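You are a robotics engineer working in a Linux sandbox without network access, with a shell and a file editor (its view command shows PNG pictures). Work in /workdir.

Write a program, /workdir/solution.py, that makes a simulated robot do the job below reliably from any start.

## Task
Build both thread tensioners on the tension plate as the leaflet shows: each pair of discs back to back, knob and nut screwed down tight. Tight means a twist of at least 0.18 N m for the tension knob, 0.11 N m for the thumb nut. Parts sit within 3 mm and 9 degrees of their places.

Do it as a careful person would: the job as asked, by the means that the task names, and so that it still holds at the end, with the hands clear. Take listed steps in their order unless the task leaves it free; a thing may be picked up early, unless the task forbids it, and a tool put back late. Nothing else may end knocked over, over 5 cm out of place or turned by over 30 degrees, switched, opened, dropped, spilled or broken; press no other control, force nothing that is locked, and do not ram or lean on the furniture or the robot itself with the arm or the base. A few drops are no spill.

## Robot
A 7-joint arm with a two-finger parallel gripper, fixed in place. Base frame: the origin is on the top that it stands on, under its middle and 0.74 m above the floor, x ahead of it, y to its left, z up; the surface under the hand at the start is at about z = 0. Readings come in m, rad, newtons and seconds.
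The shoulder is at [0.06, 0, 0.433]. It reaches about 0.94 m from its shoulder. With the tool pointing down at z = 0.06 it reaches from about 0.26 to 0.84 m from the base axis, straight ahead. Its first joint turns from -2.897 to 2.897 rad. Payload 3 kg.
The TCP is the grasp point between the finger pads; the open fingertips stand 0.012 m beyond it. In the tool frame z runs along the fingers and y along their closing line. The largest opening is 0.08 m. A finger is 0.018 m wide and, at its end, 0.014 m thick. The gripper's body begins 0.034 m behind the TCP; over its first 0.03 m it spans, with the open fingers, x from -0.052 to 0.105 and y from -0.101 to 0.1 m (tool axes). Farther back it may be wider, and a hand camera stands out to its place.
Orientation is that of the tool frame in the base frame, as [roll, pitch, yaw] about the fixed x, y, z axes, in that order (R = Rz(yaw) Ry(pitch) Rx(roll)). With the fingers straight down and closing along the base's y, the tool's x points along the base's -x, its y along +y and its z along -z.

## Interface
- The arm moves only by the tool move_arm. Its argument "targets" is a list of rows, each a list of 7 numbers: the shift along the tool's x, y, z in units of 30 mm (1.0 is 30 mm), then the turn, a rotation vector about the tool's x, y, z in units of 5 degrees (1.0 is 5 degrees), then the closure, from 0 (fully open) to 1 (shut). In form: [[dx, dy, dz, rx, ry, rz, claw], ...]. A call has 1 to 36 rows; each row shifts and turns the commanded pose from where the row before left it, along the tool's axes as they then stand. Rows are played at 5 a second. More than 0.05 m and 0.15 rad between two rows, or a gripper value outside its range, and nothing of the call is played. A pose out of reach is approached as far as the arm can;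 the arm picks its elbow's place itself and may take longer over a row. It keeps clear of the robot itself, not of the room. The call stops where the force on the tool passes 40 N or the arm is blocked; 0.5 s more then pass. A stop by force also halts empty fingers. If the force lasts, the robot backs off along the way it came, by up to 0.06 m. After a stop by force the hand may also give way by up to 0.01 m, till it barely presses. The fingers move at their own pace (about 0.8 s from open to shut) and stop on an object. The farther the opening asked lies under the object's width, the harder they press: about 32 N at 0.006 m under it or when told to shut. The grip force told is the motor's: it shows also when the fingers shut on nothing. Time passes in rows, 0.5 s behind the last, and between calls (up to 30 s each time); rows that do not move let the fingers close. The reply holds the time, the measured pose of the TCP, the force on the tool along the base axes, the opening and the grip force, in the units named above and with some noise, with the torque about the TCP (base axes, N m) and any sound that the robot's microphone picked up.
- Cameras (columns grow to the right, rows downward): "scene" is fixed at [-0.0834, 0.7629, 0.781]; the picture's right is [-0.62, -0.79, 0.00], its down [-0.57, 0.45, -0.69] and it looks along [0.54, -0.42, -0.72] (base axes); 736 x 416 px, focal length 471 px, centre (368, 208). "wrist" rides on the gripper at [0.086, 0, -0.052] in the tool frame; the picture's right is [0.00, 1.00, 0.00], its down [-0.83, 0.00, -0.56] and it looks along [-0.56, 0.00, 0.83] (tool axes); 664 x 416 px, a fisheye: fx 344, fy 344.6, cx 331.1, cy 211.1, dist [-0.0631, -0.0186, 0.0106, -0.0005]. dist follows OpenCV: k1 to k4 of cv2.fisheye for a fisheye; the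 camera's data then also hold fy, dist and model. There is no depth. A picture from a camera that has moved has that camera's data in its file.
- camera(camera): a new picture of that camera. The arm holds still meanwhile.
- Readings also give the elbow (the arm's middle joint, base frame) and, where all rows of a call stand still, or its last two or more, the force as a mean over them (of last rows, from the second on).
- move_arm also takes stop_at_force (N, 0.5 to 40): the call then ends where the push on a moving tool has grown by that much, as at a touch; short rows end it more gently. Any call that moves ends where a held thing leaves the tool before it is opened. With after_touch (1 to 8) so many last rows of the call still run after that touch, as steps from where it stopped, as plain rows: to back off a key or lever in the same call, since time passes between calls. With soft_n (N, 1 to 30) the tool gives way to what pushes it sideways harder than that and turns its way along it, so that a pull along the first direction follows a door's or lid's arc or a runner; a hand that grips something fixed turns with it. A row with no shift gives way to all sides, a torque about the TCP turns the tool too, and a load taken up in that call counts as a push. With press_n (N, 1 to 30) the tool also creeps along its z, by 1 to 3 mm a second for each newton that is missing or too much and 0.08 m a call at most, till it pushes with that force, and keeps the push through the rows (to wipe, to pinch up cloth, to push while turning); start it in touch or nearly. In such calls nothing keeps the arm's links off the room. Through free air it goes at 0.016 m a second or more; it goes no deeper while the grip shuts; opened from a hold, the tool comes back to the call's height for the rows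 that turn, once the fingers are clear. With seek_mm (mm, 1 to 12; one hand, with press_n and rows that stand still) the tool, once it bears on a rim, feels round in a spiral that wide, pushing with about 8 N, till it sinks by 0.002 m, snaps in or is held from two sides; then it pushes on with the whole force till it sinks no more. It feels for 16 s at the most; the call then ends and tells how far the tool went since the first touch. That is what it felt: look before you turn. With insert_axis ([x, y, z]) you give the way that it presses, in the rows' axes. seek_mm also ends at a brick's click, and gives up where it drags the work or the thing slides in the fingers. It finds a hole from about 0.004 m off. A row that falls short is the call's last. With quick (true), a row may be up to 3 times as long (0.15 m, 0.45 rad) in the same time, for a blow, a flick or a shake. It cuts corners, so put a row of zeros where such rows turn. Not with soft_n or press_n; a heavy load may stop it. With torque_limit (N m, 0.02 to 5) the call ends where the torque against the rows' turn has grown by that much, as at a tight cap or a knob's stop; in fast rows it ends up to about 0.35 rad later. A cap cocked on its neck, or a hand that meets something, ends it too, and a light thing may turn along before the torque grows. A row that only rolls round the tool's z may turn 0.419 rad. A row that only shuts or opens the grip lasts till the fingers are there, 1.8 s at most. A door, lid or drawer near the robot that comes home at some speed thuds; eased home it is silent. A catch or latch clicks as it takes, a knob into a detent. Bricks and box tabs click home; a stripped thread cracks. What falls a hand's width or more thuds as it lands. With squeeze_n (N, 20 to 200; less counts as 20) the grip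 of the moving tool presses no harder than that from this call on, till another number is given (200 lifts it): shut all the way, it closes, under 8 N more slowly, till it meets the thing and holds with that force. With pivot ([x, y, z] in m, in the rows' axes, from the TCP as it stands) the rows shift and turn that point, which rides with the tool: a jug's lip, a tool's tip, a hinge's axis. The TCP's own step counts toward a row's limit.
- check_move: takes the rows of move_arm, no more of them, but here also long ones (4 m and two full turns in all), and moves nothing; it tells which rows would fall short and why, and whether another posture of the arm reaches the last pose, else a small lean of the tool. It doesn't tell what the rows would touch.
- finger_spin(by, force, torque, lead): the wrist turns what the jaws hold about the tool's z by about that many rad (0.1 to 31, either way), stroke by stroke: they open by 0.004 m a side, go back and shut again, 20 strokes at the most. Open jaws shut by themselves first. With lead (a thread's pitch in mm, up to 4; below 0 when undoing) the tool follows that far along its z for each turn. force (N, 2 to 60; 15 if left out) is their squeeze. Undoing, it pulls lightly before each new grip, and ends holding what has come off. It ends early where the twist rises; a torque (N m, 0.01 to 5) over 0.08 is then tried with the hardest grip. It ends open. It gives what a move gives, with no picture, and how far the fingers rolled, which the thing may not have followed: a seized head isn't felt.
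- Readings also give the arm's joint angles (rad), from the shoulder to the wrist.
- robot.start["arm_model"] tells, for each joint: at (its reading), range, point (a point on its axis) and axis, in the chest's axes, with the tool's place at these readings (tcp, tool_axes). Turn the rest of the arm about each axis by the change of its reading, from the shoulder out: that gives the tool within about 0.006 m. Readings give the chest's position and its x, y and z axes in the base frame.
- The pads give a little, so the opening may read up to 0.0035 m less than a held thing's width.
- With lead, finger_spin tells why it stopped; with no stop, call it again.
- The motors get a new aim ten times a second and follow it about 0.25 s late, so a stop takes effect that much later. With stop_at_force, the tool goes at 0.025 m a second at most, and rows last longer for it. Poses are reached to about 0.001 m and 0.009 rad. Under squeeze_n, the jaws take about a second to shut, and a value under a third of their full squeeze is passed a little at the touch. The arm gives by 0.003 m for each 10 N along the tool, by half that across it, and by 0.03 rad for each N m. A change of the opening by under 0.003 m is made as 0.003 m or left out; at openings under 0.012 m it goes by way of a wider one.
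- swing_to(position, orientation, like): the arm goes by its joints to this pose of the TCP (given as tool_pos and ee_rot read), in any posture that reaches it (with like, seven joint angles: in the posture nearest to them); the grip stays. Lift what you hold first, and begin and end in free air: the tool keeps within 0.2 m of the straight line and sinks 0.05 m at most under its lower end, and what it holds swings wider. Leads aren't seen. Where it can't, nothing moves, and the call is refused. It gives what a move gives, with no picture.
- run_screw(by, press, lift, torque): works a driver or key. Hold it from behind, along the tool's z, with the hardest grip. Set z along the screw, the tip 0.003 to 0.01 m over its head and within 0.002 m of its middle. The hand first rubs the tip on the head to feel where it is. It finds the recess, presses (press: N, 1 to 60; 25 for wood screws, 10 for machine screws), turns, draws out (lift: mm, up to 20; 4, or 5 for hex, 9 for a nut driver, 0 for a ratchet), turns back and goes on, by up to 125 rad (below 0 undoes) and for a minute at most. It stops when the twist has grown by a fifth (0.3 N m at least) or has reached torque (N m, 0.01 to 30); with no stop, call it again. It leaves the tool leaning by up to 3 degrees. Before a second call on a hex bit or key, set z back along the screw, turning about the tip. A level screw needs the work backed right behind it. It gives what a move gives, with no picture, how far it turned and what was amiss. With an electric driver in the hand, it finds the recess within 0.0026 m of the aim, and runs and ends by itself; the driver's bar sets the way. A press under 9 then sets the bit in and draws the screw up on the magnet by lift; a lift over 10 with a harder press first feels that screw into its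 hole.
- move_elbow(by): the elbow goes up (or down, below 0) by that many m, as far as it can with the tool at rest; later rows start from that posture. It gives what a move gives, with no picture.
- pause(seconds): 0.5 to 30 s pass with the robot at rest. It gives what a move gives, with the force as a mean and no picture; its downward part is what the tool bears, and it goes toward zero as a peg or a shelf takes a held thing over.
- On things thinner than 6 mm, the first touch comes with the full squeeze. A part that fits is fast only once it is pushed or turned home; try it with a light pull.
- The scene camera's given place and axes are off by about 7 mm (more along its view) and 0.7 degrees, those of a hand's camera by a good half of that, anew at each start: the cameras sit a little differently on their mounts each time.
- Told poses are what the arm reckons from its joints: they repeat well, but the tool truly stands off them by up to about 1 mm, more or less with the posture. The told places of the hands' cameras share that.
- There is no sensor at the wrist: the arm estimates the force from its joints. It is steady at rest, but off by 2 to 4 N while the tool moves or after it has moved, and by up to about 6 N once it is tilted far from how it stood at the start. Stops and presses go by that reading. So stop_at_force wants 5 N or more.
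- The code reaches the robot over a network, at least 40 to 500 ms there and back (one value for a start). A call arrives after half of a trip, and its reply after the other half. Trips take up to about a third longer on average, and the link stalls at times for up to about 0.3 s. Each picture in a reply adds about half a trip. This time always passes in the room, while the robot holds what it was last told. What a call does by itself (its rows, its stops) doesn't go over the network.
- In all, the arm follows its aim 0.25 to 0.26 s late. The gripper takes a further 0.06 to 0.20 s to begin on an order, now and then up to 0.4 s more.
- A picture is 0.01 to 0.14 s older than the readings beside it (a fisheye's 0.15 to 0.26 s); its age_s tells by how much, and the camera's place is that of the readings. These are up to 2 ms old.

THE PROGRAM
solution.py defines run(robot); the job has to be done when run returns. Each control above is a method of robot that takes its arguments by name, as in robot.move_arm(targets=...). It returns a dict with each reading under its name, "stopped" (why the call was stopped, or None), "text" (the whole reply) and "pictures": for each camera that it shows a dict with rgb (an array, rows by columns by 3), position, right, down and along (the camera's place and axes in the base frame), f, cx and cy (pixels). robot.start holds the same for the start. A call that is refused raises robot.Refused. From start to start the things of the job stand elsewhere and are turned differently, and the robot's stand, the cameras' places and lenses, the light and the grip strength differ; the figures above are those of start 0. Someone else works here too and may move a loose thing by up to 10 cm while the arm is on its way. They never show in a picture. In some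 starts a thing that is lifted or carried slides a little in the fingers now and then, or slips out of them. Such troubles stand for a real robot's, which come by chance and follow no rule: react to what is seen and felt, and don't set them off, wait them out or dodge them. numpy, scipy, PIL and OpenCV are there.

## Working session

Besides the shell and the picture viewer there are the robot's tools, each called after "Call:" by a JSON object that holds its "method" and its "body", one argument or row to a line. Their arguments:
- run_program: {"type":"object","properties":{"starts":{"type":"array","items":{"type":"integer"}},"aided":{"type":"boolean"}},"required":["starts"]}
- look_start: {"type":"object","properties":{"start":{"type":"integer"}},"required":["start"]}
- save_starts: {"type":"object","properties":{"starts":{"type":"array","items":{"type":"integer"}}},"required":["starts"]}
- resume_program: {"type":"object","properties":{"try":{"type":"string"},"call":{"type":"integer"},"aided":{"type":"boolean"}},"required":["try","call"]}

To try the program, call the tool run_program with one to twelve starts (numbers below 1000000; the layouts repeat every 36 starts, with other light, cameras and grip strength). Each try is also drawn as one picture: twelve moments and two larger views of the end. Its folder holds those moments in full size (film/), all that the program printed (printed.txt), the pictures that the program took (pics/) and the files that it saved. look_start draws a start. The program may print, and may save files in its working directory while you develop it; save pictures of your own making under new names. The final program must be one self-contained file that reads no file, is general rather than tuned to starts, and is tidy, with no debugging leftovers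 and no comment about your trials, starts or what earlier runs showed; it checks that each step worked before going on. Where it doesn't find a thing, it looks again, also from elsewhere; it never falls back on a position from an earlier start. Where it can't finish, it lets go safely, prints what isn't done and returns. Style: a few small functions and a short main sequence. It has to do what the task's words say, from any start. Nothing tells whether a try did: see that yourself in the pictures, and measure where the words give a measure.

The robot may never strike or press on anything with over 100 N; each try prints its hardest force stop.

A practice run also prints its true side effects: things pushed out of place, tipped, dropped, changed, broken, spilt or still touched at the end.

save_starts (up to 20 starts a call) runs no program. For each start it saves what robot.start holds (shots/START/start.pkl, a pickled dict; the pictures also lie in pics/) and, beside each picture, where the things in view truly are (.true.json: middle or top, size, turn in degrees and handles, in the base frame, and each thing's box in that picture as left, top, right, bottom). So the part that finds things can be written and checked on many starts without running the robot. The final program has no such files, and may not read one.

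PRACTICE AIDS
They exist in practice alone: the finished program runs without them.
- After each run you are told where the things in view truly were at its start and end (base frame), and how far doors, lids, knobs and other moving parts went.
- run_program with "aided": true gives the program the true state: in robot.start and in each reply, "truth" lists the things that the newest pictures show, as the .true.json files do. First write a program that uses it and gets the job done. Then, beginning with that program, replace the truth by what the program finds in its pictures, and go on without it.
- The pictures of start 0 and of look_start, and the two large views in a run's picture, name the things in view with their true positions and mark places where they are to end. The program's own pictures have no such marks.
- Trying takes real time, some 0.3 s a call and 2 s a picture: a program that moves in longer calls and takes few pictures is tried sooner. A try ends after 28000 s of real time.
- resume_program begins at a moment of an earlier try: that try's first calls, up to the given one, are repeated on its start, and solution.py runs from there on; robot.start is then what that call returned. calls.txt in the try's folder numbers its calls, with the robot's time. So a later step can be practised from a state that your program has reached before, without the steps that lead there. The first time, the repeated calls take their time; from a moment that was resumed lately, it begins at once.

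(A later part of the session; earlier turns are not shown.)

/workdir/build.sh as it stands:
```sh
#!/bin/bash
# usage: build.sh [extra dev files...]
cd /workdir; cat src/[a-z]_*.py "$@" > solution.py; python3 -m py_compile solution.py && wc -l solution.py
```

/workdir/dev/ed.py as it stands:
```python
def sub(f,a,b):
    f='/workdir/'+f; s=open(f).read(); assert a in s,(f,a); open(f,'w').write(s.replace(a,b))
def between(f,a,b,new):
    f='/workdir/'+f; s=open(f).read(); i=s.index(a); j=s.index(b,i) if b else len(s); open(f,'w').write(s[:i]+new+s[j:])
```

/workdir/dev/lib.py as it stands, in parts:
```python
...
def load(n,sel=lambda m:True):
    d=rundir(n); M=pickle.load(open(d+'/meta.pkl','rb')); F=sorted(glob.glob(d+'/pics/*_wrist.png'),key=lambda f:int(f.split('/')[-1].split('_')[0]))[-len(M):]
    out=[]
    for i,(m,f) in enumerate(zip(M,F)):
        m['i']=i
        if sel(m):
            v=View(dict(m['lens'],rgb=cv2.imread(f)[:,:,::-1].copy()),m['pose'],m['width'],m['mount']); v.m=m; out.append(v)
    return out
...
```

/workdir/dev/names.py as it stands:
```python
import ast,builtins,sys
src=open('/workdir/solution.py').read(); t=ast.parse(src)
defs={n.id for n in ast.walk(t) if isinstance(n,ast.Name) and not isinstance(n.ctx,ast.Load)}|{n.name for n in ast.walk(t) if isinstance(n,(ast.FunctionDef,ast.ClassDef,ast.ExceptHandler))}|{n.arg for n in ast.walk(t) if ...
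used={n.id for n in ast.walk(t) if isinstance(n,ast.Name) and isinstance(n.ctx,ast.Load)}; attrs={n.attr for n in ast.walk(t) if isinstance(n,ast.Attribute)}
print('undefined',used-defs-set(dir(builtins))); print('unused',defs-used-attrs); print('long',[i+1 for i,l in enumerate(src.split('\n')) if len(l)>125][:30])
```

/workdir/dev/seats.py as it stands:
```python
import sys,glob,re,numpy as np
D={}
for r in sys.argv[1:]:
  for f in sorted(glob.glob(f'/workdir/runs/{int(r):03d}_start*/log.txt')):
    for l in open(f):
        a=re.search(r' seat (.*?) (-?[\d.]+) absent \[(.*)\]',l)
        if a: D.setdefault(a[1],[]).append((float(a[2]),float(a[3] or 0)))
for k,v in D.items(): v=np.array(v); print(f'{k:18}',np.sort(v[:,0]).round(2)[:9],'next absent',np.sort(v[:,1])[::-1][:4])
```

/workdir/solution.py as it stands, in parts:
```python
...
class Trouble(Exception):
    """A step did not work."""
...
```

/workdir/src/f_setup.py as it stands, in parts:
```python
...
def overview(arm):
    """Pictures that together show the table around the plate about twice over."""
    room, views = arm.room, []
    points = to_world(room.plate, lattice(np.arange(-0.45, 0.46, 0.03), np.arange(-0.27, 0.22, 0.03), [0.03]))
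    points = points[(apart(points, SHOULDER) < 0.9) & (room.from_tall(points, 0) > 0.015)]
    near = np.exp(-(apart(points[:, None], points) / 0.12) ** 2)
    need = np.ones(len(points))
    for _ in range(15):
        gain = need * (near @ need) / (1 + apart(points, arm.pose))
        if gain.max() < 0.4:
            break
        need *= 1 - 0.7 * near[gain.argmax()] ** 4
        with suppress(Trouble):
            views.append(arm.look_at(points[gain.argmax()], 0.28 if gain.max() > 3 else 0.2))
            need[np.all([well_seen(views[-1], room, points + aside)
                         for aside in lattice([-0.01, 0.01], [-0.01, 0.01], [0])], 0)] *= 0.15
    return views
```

```bash
cd /workdir && export OMP_NUM_THREADS=1 && cp solution.py bak/run32.py && python3 dev/seats.py 32; grep -h proud runs/032*/log.txt | awk '{print $5,$6}' | sort | tr '\n' ';'; echo; grep -i 'poke\| hold ' runs/032_start109/log.txt | sed 's/  */ /g' | cut -c1-120 | head -28; awk '$1>=500' runs/032_start109/log.txt | sed 's/  */ /g' | cut -c1-160; python3 - <<'E'
import pickle,glob,numpy as np
np.set_printoptions(suppress=True,precision=2,linewidth=200)
for d in sorted(glob.glob('/workdir/runs/03[12]*')):
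    m=pickle.load(open(d+'/meta.pkl','rb'))[-1]; print(d[-8:],m['room']['plate']*[1e3,1e3,57.296],round(m['room']['rise']*1e3,2),m['mount']*1e3)
E
```

```text
felt washer        [0.81 0.82 0.83 0.83 0.84 0.84 0.86 0.86] next absent [0.07 0.05 0.05 0.04]
lower large disc   [0.41 0.41 0.43 0.45 0.46 0.47 0.47 0.5 ] next absent [0.05 0.04 0.04 0.04]
upper large disc   [0.18 0.24 0.25 0.25 0.3  0.39 0.4  0.44] next absent [0.07 0.05 0.05 0.04]
pressure collar    [0.44 0.58 0.6  0.61 0.61 0.66 0.66 0.74] next absent [0.04 0.04 0.04 0.04]
large spring       [0.16 0.17 0.2  0.26 0.3  0.3  0.34 0.37] next absent [0.05 0.05 0.04 0.04]
scale ring         [0.32 0.32 0.34 0.42 0.43 0.43 0.45 0.51] next absent [0.06 0.06 0.05 0.05]
tension knob       [0.61 0.69 0.75 0.79 0.83 0.86 1.01 1.02] next absent [0.11 0.07 0.05 0.04]
lower small disc   [1.04 1.05 1.05 1.08 1.08 1.11 1.15 1.15] next absent [0.07 0.07 0.06 0.05]
upper small disc   [0.44 0.52 0.56 0.56 0.57 0.61 0.61 0.69] next absent [0.06 0.06 0.05 0.05]
small spring       [0.42 0.45 0.49 0.49 0.51 0.51 0.52 0.56] next absent [0.09 0.07 0.06 0.05]
thumb nut          [0.27 0.27 0.29 0.36 0.49 0.55 0.55 0.64] next absent [0.12 0.09 0.08 0.06]
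knob -0.0005;knob -0.001;knob -0.001;knob -0.001;knob -0.0015;knob -0.0015;knob -0.002;knob 0.0;nut -0.0005;nut -0.001;nut -0.001;nut -0.001;nut -0.002;nut 0.0;nut 0.0;nut 0.0;
 170 292 hold [0.33 0. 5.83] [-1. 0. 0.07] 0.0237 34.9 [ 0.71 -0.32 0.02 0.01 0.06 -0. ]
 205 346 hold [-0.51 -0. 5.41] [-0. -0. -1.] 0.02 34.9 [ 0.07 -0.3 0.03 1.57 0. -0. ]
 214 356 poke felt washer [ 0.22 -0.22 -7.4 ] 0.02
 215 358 poke felt washer [ 0.02 -0.32 -33.9 ] 0.02
 236 385 hold [0.42 0. 7.6 ] [-0. 0. -1.] 0.0344 34.9 [ 0.18 -0.22 0.02 2.35 -0. 0. ]
 245 395 POKE lower large disc [-0.56 -0.54 -0.4 ] 0.0344
 252 402 poke lower large disc [ 1. 0.02 -6.9 ] 0.0344
 253 404 poke lower large disc [ 1.14 -0.12 -31.4 ] 0.0344
 273 428 hold [-0.12 -0. 5.5 ] [-0. 0. -1.] 0.0352 34.8 [ 0.52 -0.3 0.03 2.61 -0. 0. ]
 282 439 poke upper large disc [-0.52 0.44 -6.99] 0.0352
 283 441 poke upper large disc [ -0.24 -0.41 -33.09] 0.0352
 303 464 hold [-0.31 0. 6.43] [-0.34 0. -0.94] 0.0196 34.5 [ 0.09 -0.21 0.03 1.83 -0.35 0. ]
 312 474 POKE pressure collar [-0.45 -0.19 -0.22] 0.0192
 316 479 poke pressure collar [ 1.62 -0.37 -7.32] 0.0192
 317 480 poke pressure collar [ 1.03 0.45 -27.32] 0.0192
 335 504 hold [0.04 0. 7.85] [ 0. 0. -1.] 0.0133 35.1 [ 0.51 -0.18 0.02 2.88 0. 0. ]
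 343 512 POKE large spring [ 0.05 -0.25 -1.14] 0.0133
 350 519 poke large spring [ 0.83 -0.46 -7.04] 0.0133
 351 520 poke large spring [ 1.75 0.46 -27.64] 0.0133
 367 541 hold [-0.2 0. 8.94] [-0. 0. -1.] 0.0329 35.4 [ 0.12 -0.38 0.01 1.57 0. 0. ]
 376 552 POKE scale ring [-0.21 -0.61 -1.04] 0.0329
 383 558 poke scale ring [ 0.79 -0.11 -7.44] 0.0329
 384 560 poke scale ring [ 0.89 -0.41 -12.84] 0.0329
 405 587 hold [ 0.48 -0. 6.44] [ 0. 0. -1.] 0.0289 34.8 [ 0.08 -0.5 0.02 1.57 0. 0. ]
 414 598 poke tension knob [-0.09 0.29 -1.83] 0.0289
 438 702 hold [0.86 0. 8.4 ] [ 0. 0. -1.] 0.0252 34.9 [ 0.59 -0.37 0.02 2.62 0. 0. ]
 446 712 poke lower small disc [-0.8 -0.21 -8.1 ] 0.0248
 447 713 poke lower small disc [ 0.55 -0.42 -30.1 ] 0.0248
 506 805 poke small spring [ 0.58 0.05 -6.97] 0.0107
 507 806 poke small spring [ 0.51 0.55 -25.17] 0.0107
 514 821 seat small spring 0.51 absent [0.09] 72
 514 821 advance thumb nut True
 514 821 plan layings [527.29 -34.77 13. ] [ 0.99 0.01 -0.17]
 519 830 again [-0.02 0.05 0.07] 0.36 0.46 73
 524 838 hold [ 0.05 -0. 5.76] [0.97 0. 0.26] 0.0237 35.0 [ 0.53 -0.03 0.02 -3.13 0.09 -0. ]
 524 838 ASIDE thumb nut
 527 843 touch put_aside [ 0.36 -0.28 0.79]
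 542 865 inspect [0.475, -0.136, 0.013] thumb nut 0.34 tilt 93 [74, 75, 76, 77] ('thumb nut', [0.5, 0.1, 0.0], 94)
 542 865 advance thumb nut True
 542 865 plan standings [ 475.29 -135.31 13.16] [ 0.94 -0.3 -0.15]
 548 882 again [ 0.19 -0.18 0.1 ] 0.44 0.51 78
 557 894 hold [ 3.41 -0. 10.7 ] [-0.68 0. -0.73] 0.0229 34.5 [ 0.49 -0.14 0.02 -0.31 0.93 -0. ]
 557 894 ASIDE thumb nut
 581 937 inspect [0.33, -0.265, 0.041] thumb nut 0.36 tilt 0 [79, 80, 81, 82] ('thumb nut', [0.2, 0.8, 0.1], 0)
 581 937 advance thumb nut True
 581 937 plan standings [ 329.26 -265.07 41.18] [ 0. -0. 1.]
 587 949 again [0. 0. 0.] 0.46 0.46 unseen 83
 594 958 hold [ 0.03 -0. 5.72] [ 0.18 -0. -0.98] 0.0233 35.2 [ 0.33 -0.26 0.05 0. 0.18 -0. ]
 594 958 ASIDE thumb nut
 607 977 inspect [0.475, -0.136, 0.013] thumb nut 0.53 tilt 0 [84, 85] ('thumb nut', [0.6, 0.1, 0.0], 0)
 607 977 advance thumb nut True
 607 977 plan mount [ 476.43 -135.12 13.18] [ 0. -0. 1.]
 612 982 again [ 0.02 -0.08 -0.04] 0.52 0.63 86
 621 994 hold [ 0.44 -0. 5.87] [-0. 0. -1.] 0.0233 34.9 [ 0.48 -0.13 0.02 1.31 0. 0. ]
 629 1003 poke thumb nut [-0.14 0.04 0.14] 0.0233
 630 1067 spin 0.0892 19.9
 631 1130 spin 0.0867 15.71
 632 1153 stopped finger_spin the twist at the wrist rose to the torque asked for
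 632 1153 spin 0.0863 1.12
 638 1164 proud thumb nut 0.0
 638 1164 seat thumb nut 0.27 absent [0.12] 87
start103 [524.84 315.28 179.91] -0.27 [ 2.33  3.37  0.37 -3.15  1.67  5.78]
_start73 [ 325.66 -285.03  180.03] -0.14 [ 0.75  1.94 -0.92  7.07 -3.72  1.08]
_start74 [537.11 204.34 225.08] -0.86 [-3.01  0.94 -1.46  1.29  6.19  5.7 ]
_start85 [502.05 240.61 224.93] -0.43 [-0.61 -2.34 -0.16 -2.93  4.57  8.3 ]
_start91 [502.72  99.27 225.04] -0.18 [ 1.52 -2.11 -3.01  1.89  9.43  1.69]
_start95 [ 453.17 -219.44  135.09] -0.04 [ 1.78  0.13 -7.29 -0.01  7.94  3.54]
start101 [474.86 165.   179.77] -0.17 [-0.91  0.3   6.84  3.49 -1.11 -2.39]
start109 [ 325.11 -285.48  179.86] -0.01 [-3.71  1.7   3.72  9.96  3.09  0.13]
_start75 [501.62  99.06 225.1 ] -0.07 [-0.35  0.2  -1.98 -5.55  0.35  4.28]
_start76 [474.85 164.89 179.98] -0.41 [-1.7   1.65  7.33 -2.45  4.28 -5.81]
_start77 [501.57  99.35 224.98] -0.55 [-5.17 -3.79  5.16  4.64  3.08 -3.8 ]
_start80 [  98.71 -502.18  134.95] -0.56 [  1.27  -1.52 -10.52   1.67  -5.12  -3.5 ]
_start81 [466.6  134.51 225.13] -0.28 [ 0.22  0.15 -4.29  2.71  2.91 -5.36]
_start82 [501.84  98.61 225.06] -0.24 [ 0.93  0.77  0.89  0.44 -0.91  3.3 ]
```

```bash
cd /workdir && python3 - <<'E'
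import sys; sys.path.insert(0,'dev')
from ed import *
sub('src/f_setup.py','''[0])], 0)] *= 0.15
    return views''','''[0])], 0)] *= 0.15
    if not views:
        raise Trouble("there is no clear way to look around")
    return views''')
E
./build.sh && python3 dev/names.py; cp solution.py bak/clean33.py; grep -nE 'truth|open\(|pickle|_EXTRA|_DROP|log\(["'"'"']|start [0-9]|trial|debug|TODO' solution.py; grep -n 'print(' solution.py; awk 'length>125' solution.py | wc -l; grep -n '#' solution.py | cut -c1-150
```

```text
1519 solution.py
undefined set()
unused {'__init__', None, '_', 'run'}
long []
1489:            print(f"Setback with the {kind.name}: {trouble}")
1517:        print(f"Giving up: {trouble}")
1519:    print(f"Not done: {', '.join(missing)}." if missing else "Both tensioners are built and tight.")
0
13:# ---------------------------------------------------------------- the kit and the robot (m, rad)
26:# Lengths along a part's axis count from the middle of its band. The mouths are the ends of its bore.
27:# A hue is log(red / blue) and log(red * blue / green ** 2); wall tells how well the band's side shows.
47:# A post's lead is its thread's pitch in mm; its torque (N m) lies well above what the task calls tight.
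69:FAIR, SURE = 0.31, 0.44                 # scores of a possible and of a certain match
70:FAIR_CHANGE, SURE_CHANGE = 0.08, 0.14   # the same for the change of tint that a newly mounted part makes
86:# ---------------------------------------------------------------- geometry
87:# A pose is [x, y, z, heading, pitch, roll]. The hand camera looks along the heading, and a
88:# positive pitch raises it. A footing is [x, y, yaw] on the table.
135:# ---------------------------------------------------------------- pictures
199:# An outline is an array of rows [point, direction] along the edges that a thing shows.
278:# ---------------------------------------------------------------- finding the fixed things
404:# ---------------------------------------------------------------- finding the parts
405:# A part's centre is the middle of the band that the fingers take; its axis points up once mounted.
570:# ---------------------------------------------------------------- the room around the arm
712:# ---------------------------------------------------------------- moving
874:# ---------------------------------------------------------------- getting to know the place
971:# ---------------------------------------------------------------- keeping track of the parts
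1057:# ---------------------------------------------------------------- planning the handling
1058:# A hold gives a part's centre and axis in the tool's axes, and the pose in which it was taken.
1059:# A way is a pose, the shift that backs the tool out of it, and the posture at the end of that shift.
1216:# ---------------------------------------------------------------- handling the parts
```

Call:
{"method": "run_program", "body": {
  "starts": [200,201,202,203,204,205,206,207,208,209,210,211],
  "aided": false
}}

```text
start 200: the simulator could not run this start; take another

start 201: the program did not end by itself; ended at 167 s after 111 calls; force stops 0; side effects: none; picture: runs/033_start201/film.png
truly, at the start (base frame, m): felt washer middle [0.142, 0.387, 0.021], turned -175.0 degrees; large tension disc middle [0.279, 0.399, 0.017], turned -175.0 degrees; large tension disc middle [0.601, 0.309, 0.021], turned 179.0 degrees; pressure collar middle [0.204, 0.463, 0.023], turned -175.0 degrees; large coil spring middle [0.44, 0.227, 0.008], turned 45.0 degrees; scale ring middle [0.167, 0.188, 0.006], turned 171.0 degrees; small tension disc middle [0.669, 0.238, 0.017], turned 179.0 degrees; small tension disc middle [0.273, 0.469, 0.021], turned -175.0 degrees; small coil spring middle [0.658, 0.213, 0.013], turned -23.0 degrees; tension knob middle [0.345, 0.489, 0.011], turned -174.0 degrees; thumb nut middle [0.641, 0.428, 0.009], turned 20.0 degrees; leaflet middle [0.466, 0.037, 0.133], turned -164.0 degrees; peg board middle [0.669, 0.273, 0.012], turned 179.0 degrees
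truly, at the end (base frame, m): felt washer middle [0.142, 0.387, 0.021], turned -175.0 degrees; large tension disc middle [0.279, 0.399, 0.017], turned -175.0 degrees; large tension disc middle [0.601, 0.309, 0.021], turned 179.0 degrees; pressure collar middle [0.204, 0.463, 0.023], turned -175.0 degrees; scale ring middle [0.167, 0.188, 0.006], turned 171.0 degrees; small tension disc middle [0.669, 0.238, 0.017], turned 179.0 degrees; small tension disc middle [0.273, 0.469, 0.021], turned -175.0 degrees; small coil spring middle [0.658, 0.213, 0.013], turned -23.0 degrees; tension knob middle [0.345, 0.489, 0.011], turned -174.0 degrees; thumb nut middle [0.641, 0.428, 0.009], turned 20.0 degrees; leaflet middle [0.466, 0.037, 0.133], turned -164.0 degrees; peg board middle [0.208, 0.428, 0.012], turned -175.0 degrees; peg board middle [0.669, 0.273, 0.012], turned 179.0 degrees

start 202: the program ran to its end; ended at 1195 s after 517 calls; force stops 0; side effects: none; picture: runs/033_start202/film.png
truly, at the start (base frame, m): felt washer middle [0.297, -0.131, 0.021], turned -103.0 degrees; large tension disc middle [0.328, 0.003, 0.017], turned -103.0 degrees; large tension disc middle [0.628, 0.273, 0.021], turned -137.0 degrees; pressure collar middle [0.244, -0.048, 0.023], turned -103.0 degrees; large coil spring middle [0.811, 0.287, 0.007], turned -134.0 degrees; scale ring middle [0.342, 0.033, 0.015], turned -23.0 degrees; small tension disc middle [0.726, 0.27, 0.017], turned -137.0 degrees; small tension disc middle [0.26, 0.019, 0.021], turned -103.0 degrees; small coil spring middle [0.611, 0.163, 0.012], turned 170.0 degrees; tension knob middle [0.21, -0.141, 0.019], turned -111.0 degrees; thumb nut middle [0.542, 0.376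, 0.009], turned 151.0 degrees; leaflet middle [0.679, -0.083, 0.133], turned -150.0 degrees; peg board middle [0.278, -0.056, 0.012], turned -103.0 degrees
truly, at the end (base frame, m): large tension disc middle [0.478, 0.075, 0.044], turned -102.0 degrees; large tension disc middle [0.477, 0.074, 0.05], turned -178.0 degrees; pressure collar middle [0.478, 0.075, 0.054], turned -77.0 degrees; scale ring middle [0.477, 0.074, 0.08], turned 78.0 degrees; small tension disc middle [0.534, 0.131, 0.039], turned -92.0 degrees; small tension disc middle [0.534, 0.131, 0.045], turned -133.0 degrees; small coil spring middle [0.533, 0.131, 0.056], turned 171.0 degrees; tension knob middle [0.477, 0.074, 0.097], turned 45.0 degrees; thumb nut middle [0.534, 0.131, 0.077], turned 146.0 degrees; leaflet middle [0.679, -0.083, 0.133], turned -150.0 degrees; peg board middle [0.702, 0.295, 0.012], turned -137.0 degrees; peg board middle [0.278, -0.056, 0.012], turned -103.0 degrees
Setback with the large spring: the held thing left the tool; the commanded pose is now the measured one
Both tensioners are built and tight.

start 203: the program did not end by itself; ended at 196 s after 118 calls; force stops 0; side effects: none; picture: runs/033_start203/film.png
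truly, at the start (base frame, m): felt washer middle [0.305, 0.091, 0.021], turned 118.0 degrees; large tension disc middle [0.369, -0.031, 0.017], turned 118.0 degrees; large tension disc middle [0.579, -0.314, 0.021], turned 138.0 degrees; pressure collar middle [0.399, 0.063, 0.023], turned 118.0 degrees; large coil spring middle [0.727, -0.488, 0.008], turned 57.0 degrees; scale ring middle [0.338, 0.139, 0.014], turned -105.0 degrees; small tension disc middle [0.584, -0.413, 0.017], turned 138.0 degrees; small tension disc middle [0.431, 0.002, 0.021], turned 118.0 degrees; small coil spring middle [0.676, -0.454, 0.02], turned 169.0 degrees; tension knob middle [0.457, -0.333, 0.011], turned -16.0 degrees; thumb nut middle [0.679, -0.234, 0.009], turned -36.0 degrees; peg board middle [0.368, 0.047, 0.012], turned 118.0 degrees
truly, at the end (base frame, m): felt washer middle [0.305, 0.091, 0.021], turned 118.0 degrees; large tension disc middle [0.369, -0.031, 0.017], turned 118.0 degrees; large tension disc middle [0.579, -0.314, 0.021], turned 138.0 degrees; pressure collar middle [0.399, 0.063, 0.023], turned 118.0 degrees; large coil spring middle [0.727, -0.488, 0.008], turned 57.0 degrees; scale ring middle [0.338, 0.139, 0.014], turned -105.0 degrees; small tension disc middle [0.584, -0.413, 0.017], turned 138.0 degrees; small tension disc middle [0.431, 0.002, 0.021], turned 118.0 degrees; small coil spring middle [0.676, -0.454, 0.02], turned 169.0 degrees; tension knob middle [0.457, -0.333, 0.011], turned -16.0 degrees; thumb nut middle [0.679, -0.234, 0.009], turned -36.0 degrees; peg board middle [0.608, -0.387, 0.012], turned 138.0 degrees; peg board middle [0.368, 0.047, 0.012], turned 118.0 degrees

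start 204: the program ran to its end; ended at 1035 s after 457 calls; force stops 0; side effects: none; picture: runs/033_start204/film.png
truly, at the start (base frame, m): felt washer middle [0.24, -0.214, 0.021], turned -150.0 degrees; large tension disc middle [0.36, -0.145, 0.017], turned -150.0 degrees; large tension disc middle [0.532, 0.222, 0.021], turned -140.0 degrees; pressure collar middle [0.265, -0.119, 0.023], turned -150.0 degrees; large coil spring middle [0.678, 0.342, 0.007], turned -52.0 degrees; scale ring middle [0.314, 0.082, 0.006], turned -43.0 degrees; small tension disc middle [0.63, 0.213, 0.017], turned -140.0 degrees; small tension disc middle [0.324, -0.084, 0.021], turned -150.0 degrees; small coil spring middle [0.371, 0.227, 0.012], turned -179.0 degrees; tension knob middle [0.531, 0.075, 0.011], turned 47.0 degrees; thumb nut middle [0.558, 0.461, 0.009], turned 22.0 degrees
truly, at the end (base frame, m): large tension disc middle [0.406, 0.074, 0.05], turned 175.0 degrees; scale ring middle [0.406, 0.074, 0.08], turned -58.0 degrees; small tension disc middle [0.463, 0.131, 0.039], turned -117.0 degrees; small tension disc middle [0.463, 0.131, 0.045], turned -105.0 degrees; small coil spring middle [0.463, 0.131, 0.056], turned 121.0 degrees; tension knob middle [0.407, 0.074, 0.097], turned 37.0 degrees; thumb nut middle [0.463, 0.131, 0.077], turned 90.0 degrees; peg board middle [0.607, 0.24, 0.012], turned -140.0 degrees; leaflet middle [0.708, 0.005, 0.133], turned -130.0 degrees; peg board middle [0.282, -0.149, 0.012], turned -150.0 degrees
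Both tensioners are built and tight.

start 205: the program ran to its end; ended at 1035 s after 451 calls; force stops 0; side effects: none; picture: runs/033_start205/film.png
truly, at the start (base frame, m): felt washer middle [0.287, -0.169, 0.021], turned -140.0 degrees; large tension disc middle [0.394, -0.081, 0.017], turned -140.0 degrees; large tension disc middle [0.615, 0.234, 0.021], turned -130.0 degrees; pressure collar middle [0.296, -0.071, 0.023], turned -140.0 degrees; large coil spring middle [0.686, 0.398, 0.007], turned 49.0 degrees; scale ring middle [0.361, 0.12, 0.006], turned -87.0 degrees; small tension disc middle [0.713, 0.242, 0.017], turned -130.0 degrees; small tension disc middle [0.349, -0.027, 0.021], turned -140.0 degrees; small coil spring middle [0.622, 0.09, 0.012], turned -64.0 degrees; tension knob middle [0.26, 0.082, 0.011], turned -128.0 degrees; thumb nut middle [0.54, 0.298, 0.009], turned -112.0 degrees
truly, at the end (base frame, m): large tension disc middle [0.478, 0.074, 0.05], turned -159.0 degrees; scale ring middle [0.478, 0.074, 0.08], turned -117.0 degrees; small tension disc middle [0.534, 0.131, 0.039], turned -85.0 degrees; small tension disc middle [0.534, 0.131, 0.045], turned -95.0 degrees; small coil spring middle [0.535, 0.131, 0.056], turned -94.0 degrees; tension knob middle [0.477, 0.074, 0.097], turned 2.0 degrees; thumb nut middle [0.534, 0.131, 0.077], turned -107.0 degrees; leaflet middle [0.666, -0.111, 0.133], turned -150.0 degrees; peg board middle [0.686, 0.265, 0.012], turned -130.0 degrees; peg board middle [0.318, -0.098, 0.012], turned -140.0 degrees
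Both tensioners are built and tight.

start 206: the program ran to its end; ended at 1198 s after 462 calls; force stops 0; side effects: none; picture: runs/033_start206/film.png
truly, at the start (base frame, m): felt washer middle [0.023, -0.248, 0.021], turned 176.0 degrees; large tension disc middle [0.161, -0.259, 0.017], turned 176.0 degrees; large tension disc middle [0.6, -0.225, 0.021], turned 173.0 degrees; pressure collar middle [0.097, -0.184, 0.023], turned 176.0 degrees; large coil spring middle [0.501, -0.203, 0.008], turned 56.0 degrees; scale ring middle [0.293, -0.21, 0.006], turned 27.0 degrees; small tension disc middle [0.661, -0.302, 0.017], turned 173.0 degrees; small tension disc middle [0.166, -0.189, 0.021], turned 176.0 degrees; small coil spring middle [0.628, -0.275, 0.02], turned 49.0 degrees; tension knob middle [0.109, -0.39, 0.011], turned -161.0 degrees; thumb nut middle [0.416, -0.194, 0.009], turned -13.0 degrees; leaflet middle [0.502, -0.498, 0.133], turned 177.0 degrees; peg board middle [0.095, -0.219, 0.012], turned 176.0 degrees
truly, at the end (base frame, m): large tension disc middle [0.34, -0.285, 0.044], turned 176.0 degrees; large tension disc middle [0.34, -0.285, 0.05], turned 173.0 degrees; scale ring middle [0.34, -0.285, 0.08], turned 27.0 degrees; small tension disc middle [0.42, -0.285, 0.039], turned -142.0 degrees; small tension disc middle [0.42, -0.285, 0.045], turned -138.0 degrees; small coil spring middle [0.42, -0.285, 0.056], turned 3.0 degrees; tension knob middle [0.34, -0.285, 0.097], turned 173.0 degrees; thumb nut middle [0.42, -0.285, 0.077], turned 13.0 degrees; leaflet middle [0.502, -0.498, 0.133], turned 177.0 degrees; peg board middle [0.665, -0.267, 0.012], turned 173.0 degrees; peg board middle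 [0.095, -0.219, 0.012], turned 176.0 degrees
Both tensioners are built and tight.

start 207: the program ran to its end; ended at 1201 s after 456 calls; force stops 0; side effects: none; picture: runs/033_start207/film.png
truly, at the start (base frame, m): felt washer middle [0.257, -0.123, 0.021], turned -153.0 degrees; large tension disc middle [0.38, -0.06, 0.017], turned -153.0 degrees; large tension disc middle [0.576, 0.247, 0.021], turned -134.0 degrees; pressure collar middle [0.287, -0.029, 0.023], turned -153.0 degrees; large coil spring middle [0.794, 0.269, 0.008], turned 141.0 degrees; scale ring middle [0.5, -0.022, 0.006], turned 115.0 degrees; small tension disc middle [0.674, 0.247, 0.017], turned -134.0 degrees; small tension disc middle [0.348, 0.003, 0.021], turned -153.0 degrees; small coil spring middle [0.579, 0.334, 0.012], turned -56.0 degrees; tension knob middle [0.439, -0.138, 0.011], turned -172.0 degrees; thumb nut middle [0.682, 0.308, 0.017], turned 58.0 degrees; peg board middle [0.649, 0.271, 0.012], turned -134.0 degrees
truly, at the end (base frame, m): large tension disc middle [0.477, 0.075, 0.044], turned -137.0 degrees; large tension disc middle [0.477, 0.074, 0.05], turned -180.0 degrees; scale ring middle [0.477, 0.074, 0.08], turned 129.0 degrees; small tension disc middle [0.534, 0.13, 0.039], turned -90.0 degrees; small tension disc middle [0.533, 0.131, 0.045], turned -108.0 degrees; small coil spring middle [0.534, 0.13, 0.056], turned -72.0 degrees; tension knob middle [0.477, 0.074, 0.097], turned 162.0 degrees; thumb nut middle [0.534, 0.131, 0.077], turned 40.0 degrees; leaflet middle [0.72, -0.019, 0.133], turned -138.0 degrees; peg board middle [0.649, 0.271, 0.012], turned -134.0 degrees; peg board middle [0.303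, -0.06, 0.012], turned -153.0 degrees
Both tensioners are built and tight.

start 208: the program ran to its end; ended at 1051 s after 448 calls; force stops 0; side effects: none; picture: runs/033_start208/film.png
truly, at the start (base frame, m): felt washer middle [0.247, 0.369, 0.021], turned -157.0 degrees; large tension disc middle [0.374, 0.424, 0.017], turned -157.0 degrees; large tension disc middle [0.744, 0.342, 0.021], turned 165.0 degrees; pressure collar middle [0.283, 0.461, 0.023], turned -157.0 degrees; large coil spring middle [0.655, 0.207, 0.008], turned 161.0 degrees; scale ring middle [0.432, 0.215, 0.006], turned -100.0 degrees; small tension disc middle [0.793, 0.256, 0.017], turned 165.0 degrees; small tension disc middle [0.346, 0.488, 0.021], turned -157.0 degrees; small coil spring middle [0.584, 0.383, 0.012], turned 44.0 degrees; tension knob middle [0.284, 0.217, 0.011], turned 32.0 degrees; thumb nut middle [0.66, 0.438, 0.009], turned 121.0 degrees; leaflet middle [0.451, 0.029, 0.133], turned 178.0 degrees
truly, at the end (base frame, m): large tension disc middle [0.49, 0.315, 0.044], turned 174.0 degrees; large tension disc middle [0.49, 0.315, 0.05], turned -165.0 degrees; pressure collar middle [0.49, 0.315, 0.054], turned 158.0 degrees; scale ring middle [0.49, 0.315, 0.08], turned -99.0 degrees; small tension disc middle [0.569, 0.315, 0.039], turned -165.0 degrees; small tension disc middle [0.57, 0.316, 0.045], turned -172.0 degrees; small coil spring middle [0.57, 0.315, 0.056], turned 75.0 degrees; tension knob middle [0.49, 0.315, 0.097], turned 27.0 degrees; thumb nut middle [0.57, 0.315, 0.077], turned 31.0 degrees; peg board middle [0.802, 0.29, 0.012], turned 165.0 degrees; leaflet middle [0.451, 0.029, 0.133], turned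 178.0 degrees; peg board middle [0.297, 0.429, 0.012], turned -157.0 degrees
Setback with the tension knob: the tension knob did not come up
Both tensioners are built and tight.

start 209: the program ran to its end; ended at 1153 s after 459 calls; force stops 0; side effects: none; picture: runs/033_start209/film.png
truly, at the start (base frame, m): felt washer middle [0.286, 0.251, 0.021], turned -172.0 degrees; large tension disc middle [0.423, 0.269, 0.017], turned -172.0 degrees; large tension disc middle [0.685, 0.187, 0.021], turned 175.0 degrees; pressure collar middle [0.345, 0.329, 0.023], turned -172.0 degrees; large coil spring middle [0.656, 0.143, 0.016], turned 117.0 degrees; scale ring middle [0.434, 0.291, 0.021], turned 24.0 degrees; small tension disc middle [0.748, 0.112, 0.017], turned 175.0 degrees; small tension disc middle [0.414, 0.338, 0.021], turned -172.0 degrees; small coil spring middle [0.793, 0.295, 0.012], turned -168.0 degrees; tension knob middle [0.382, 0.097, 0.011], turned 101.0 degrees; thumb nut middle [0.781, 0.153, 0.017], turned -167.0 degrees; leaflet middle [0.47, -0.111, 0.133], turned 170.0 degrees; peg board middle [0.751, 0.147, 0.012], turned 175.0 degrees; peg board middle [0.35, 0.295, 0.012], turned -172.0 degrees
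truly, at the end (base frame, m): large tension disc middle [0.44, 0.165, 0.044], turned -172.0 degrees; large tension disc middle [0.44, 0.165, 0.05], turned -140.0 degrees; pressure collar middle [0.44, 0.165, 0.054], turned -173.0 degrees; scale ring middle [0.44, 0.165, 0.08], turned 8.0 degrees; small tension disc middle [0.52, 0.164, 0.039], turned -139.0 degrees; small tension disc middle [0.52, 0.165, 0.045], turned 143.0 degrees; small coil spring middle [0.52, 0.165, 0.056], turned -154.0 degrees; tension knob middle [0.44, 0.165, 0.097], turned 94.0 degrees; thumb nut middle [0.52, 0.165, 0.077], turned -111.0 degrees; peg board middle [0.35, 0.295, 0.012], turned -172.0 degrees; leaflet middle [0.47, -0.111, 0.133], turned 170.0 degrees; peg board middle [0.751, 0.147, 0.012], turned 175.0 degrees
Both tensioners are built and tight.

start 210: the simulator could not run this start; take another

start 211: the program ran to its end; ended at 1258 s after 520 calls; force stops 0; side effects: none; picture: runs/033_start211/film.png
truly, at the start (base frame, m): felt washer middle [0.238, 0.387, 0.021], turned 160.0 degrees; large tension disc middle [0.368, 0.34, 0.017], turned 160.0 degrees; large tension disc middle [0.722, 0.354, 0.021], turned 179.0 degrees; pressure collar middle [0.327, 0.429, 0.023], turned 160.0 degrees; large coil spring middle [0.642, 0.42, 0.008], turned -31.0 degrees; scale ring middle [0.442, 0.381, 0.006], turned -46.0 degrees; small tension disc middle [0.79, 0.284, 0.017], turned 179.0 degrees; small tension disc middle [0.392, 0.406, 0.021], turned 160.0 degrees; small coil spring middle [0.52, 0.441, 0.012], turned -15.0 degrees; tension knob middle [0.154, 0.321, 0.011], turned 178.0 degrees; thumb nut middle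 [0.881, 0.124, 0.009], turned -104.0 degrees; leaflet middle [0.575, 0.075, 0.133], turned -171.0 degrees
truly, at the end (base frame, m): large tension disc middle [0.49, 0.315, 0.044], turned 160.0 degrees; large tension disc middle [0.49, 0.315, 0.05], turned -171.0 degrees; pressure collar middle [0.49, 0.315, 0.054], turned 160.0 degrees; scale ring middle [0.49, 0.315, 0.08], turned -45.0 degrees; small tension disc middle [0.57, 0.314, 0.039], turned -76.0 degrees; small tension disc middle [0.57, 0.315, 0.045], turned 115.0 degrees; small coil spring middle [0.57, 0.314, 0.056], turned -60.0 degrees; tension knob middle [0.49, 0.315, 0.097], turned 156.0 degrees; thumb nut middle [0.57, 0.315, 0.077], turned -60.0 degrees; leaflet middle [0.57, 0.034, 0.133], turned 180.0 degrees; peg board middle [0.79, 0.319, 0.012], turned 179.0 degrees; peg board middle [0.315, 0.396, 0.012], turned 160.0 degrees
Setback with the thumb nut: the thumb nut does not get tight
Both tensioners are built and tight.
```

```bash
cd /workdir; ls runs | tail -20; free -m; cat /sys/fs/cgroup/memory.max /sys/fs/cgroup/memory.events /sys/fs/cgroup/memory.peak 2>/dev/null; for s in 201 203; do echo == $s; ls runs/033_start$s; cat runs/033_start$s/printed.txt | tail; tail -5 runs/033_start$s/calls.txt; done
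```

```text
032_start101
032_start109
032_start75
032_start76
032_start77
032_start80
032_start81
032_start82
033_start200
033_start201
033_start202
033_start203
033_start204
033_start205
033_start206
033_start207
033_start208
033_start209
033_start210
033_start211
               total        used        free      shared  buff/cache   available
Mem:            3984         363        3602          13         252        3621
Swap:              0           0           0
== 201
calls.txt
film
film.png
pics
printed.txt
solution.py
107 163.6 s pause
108 163.7 s camera
109 166.0 s swing_to
110 167.1 s pause
111 167.1 s camera
== 203
calls.txt
film
film.png
pics
printed.txt
solution.py
114 190.5 s pause
115 190.7 s camera
116 194.3 s swing_to
117 195.5 s pause
118 195.7 s camera
```

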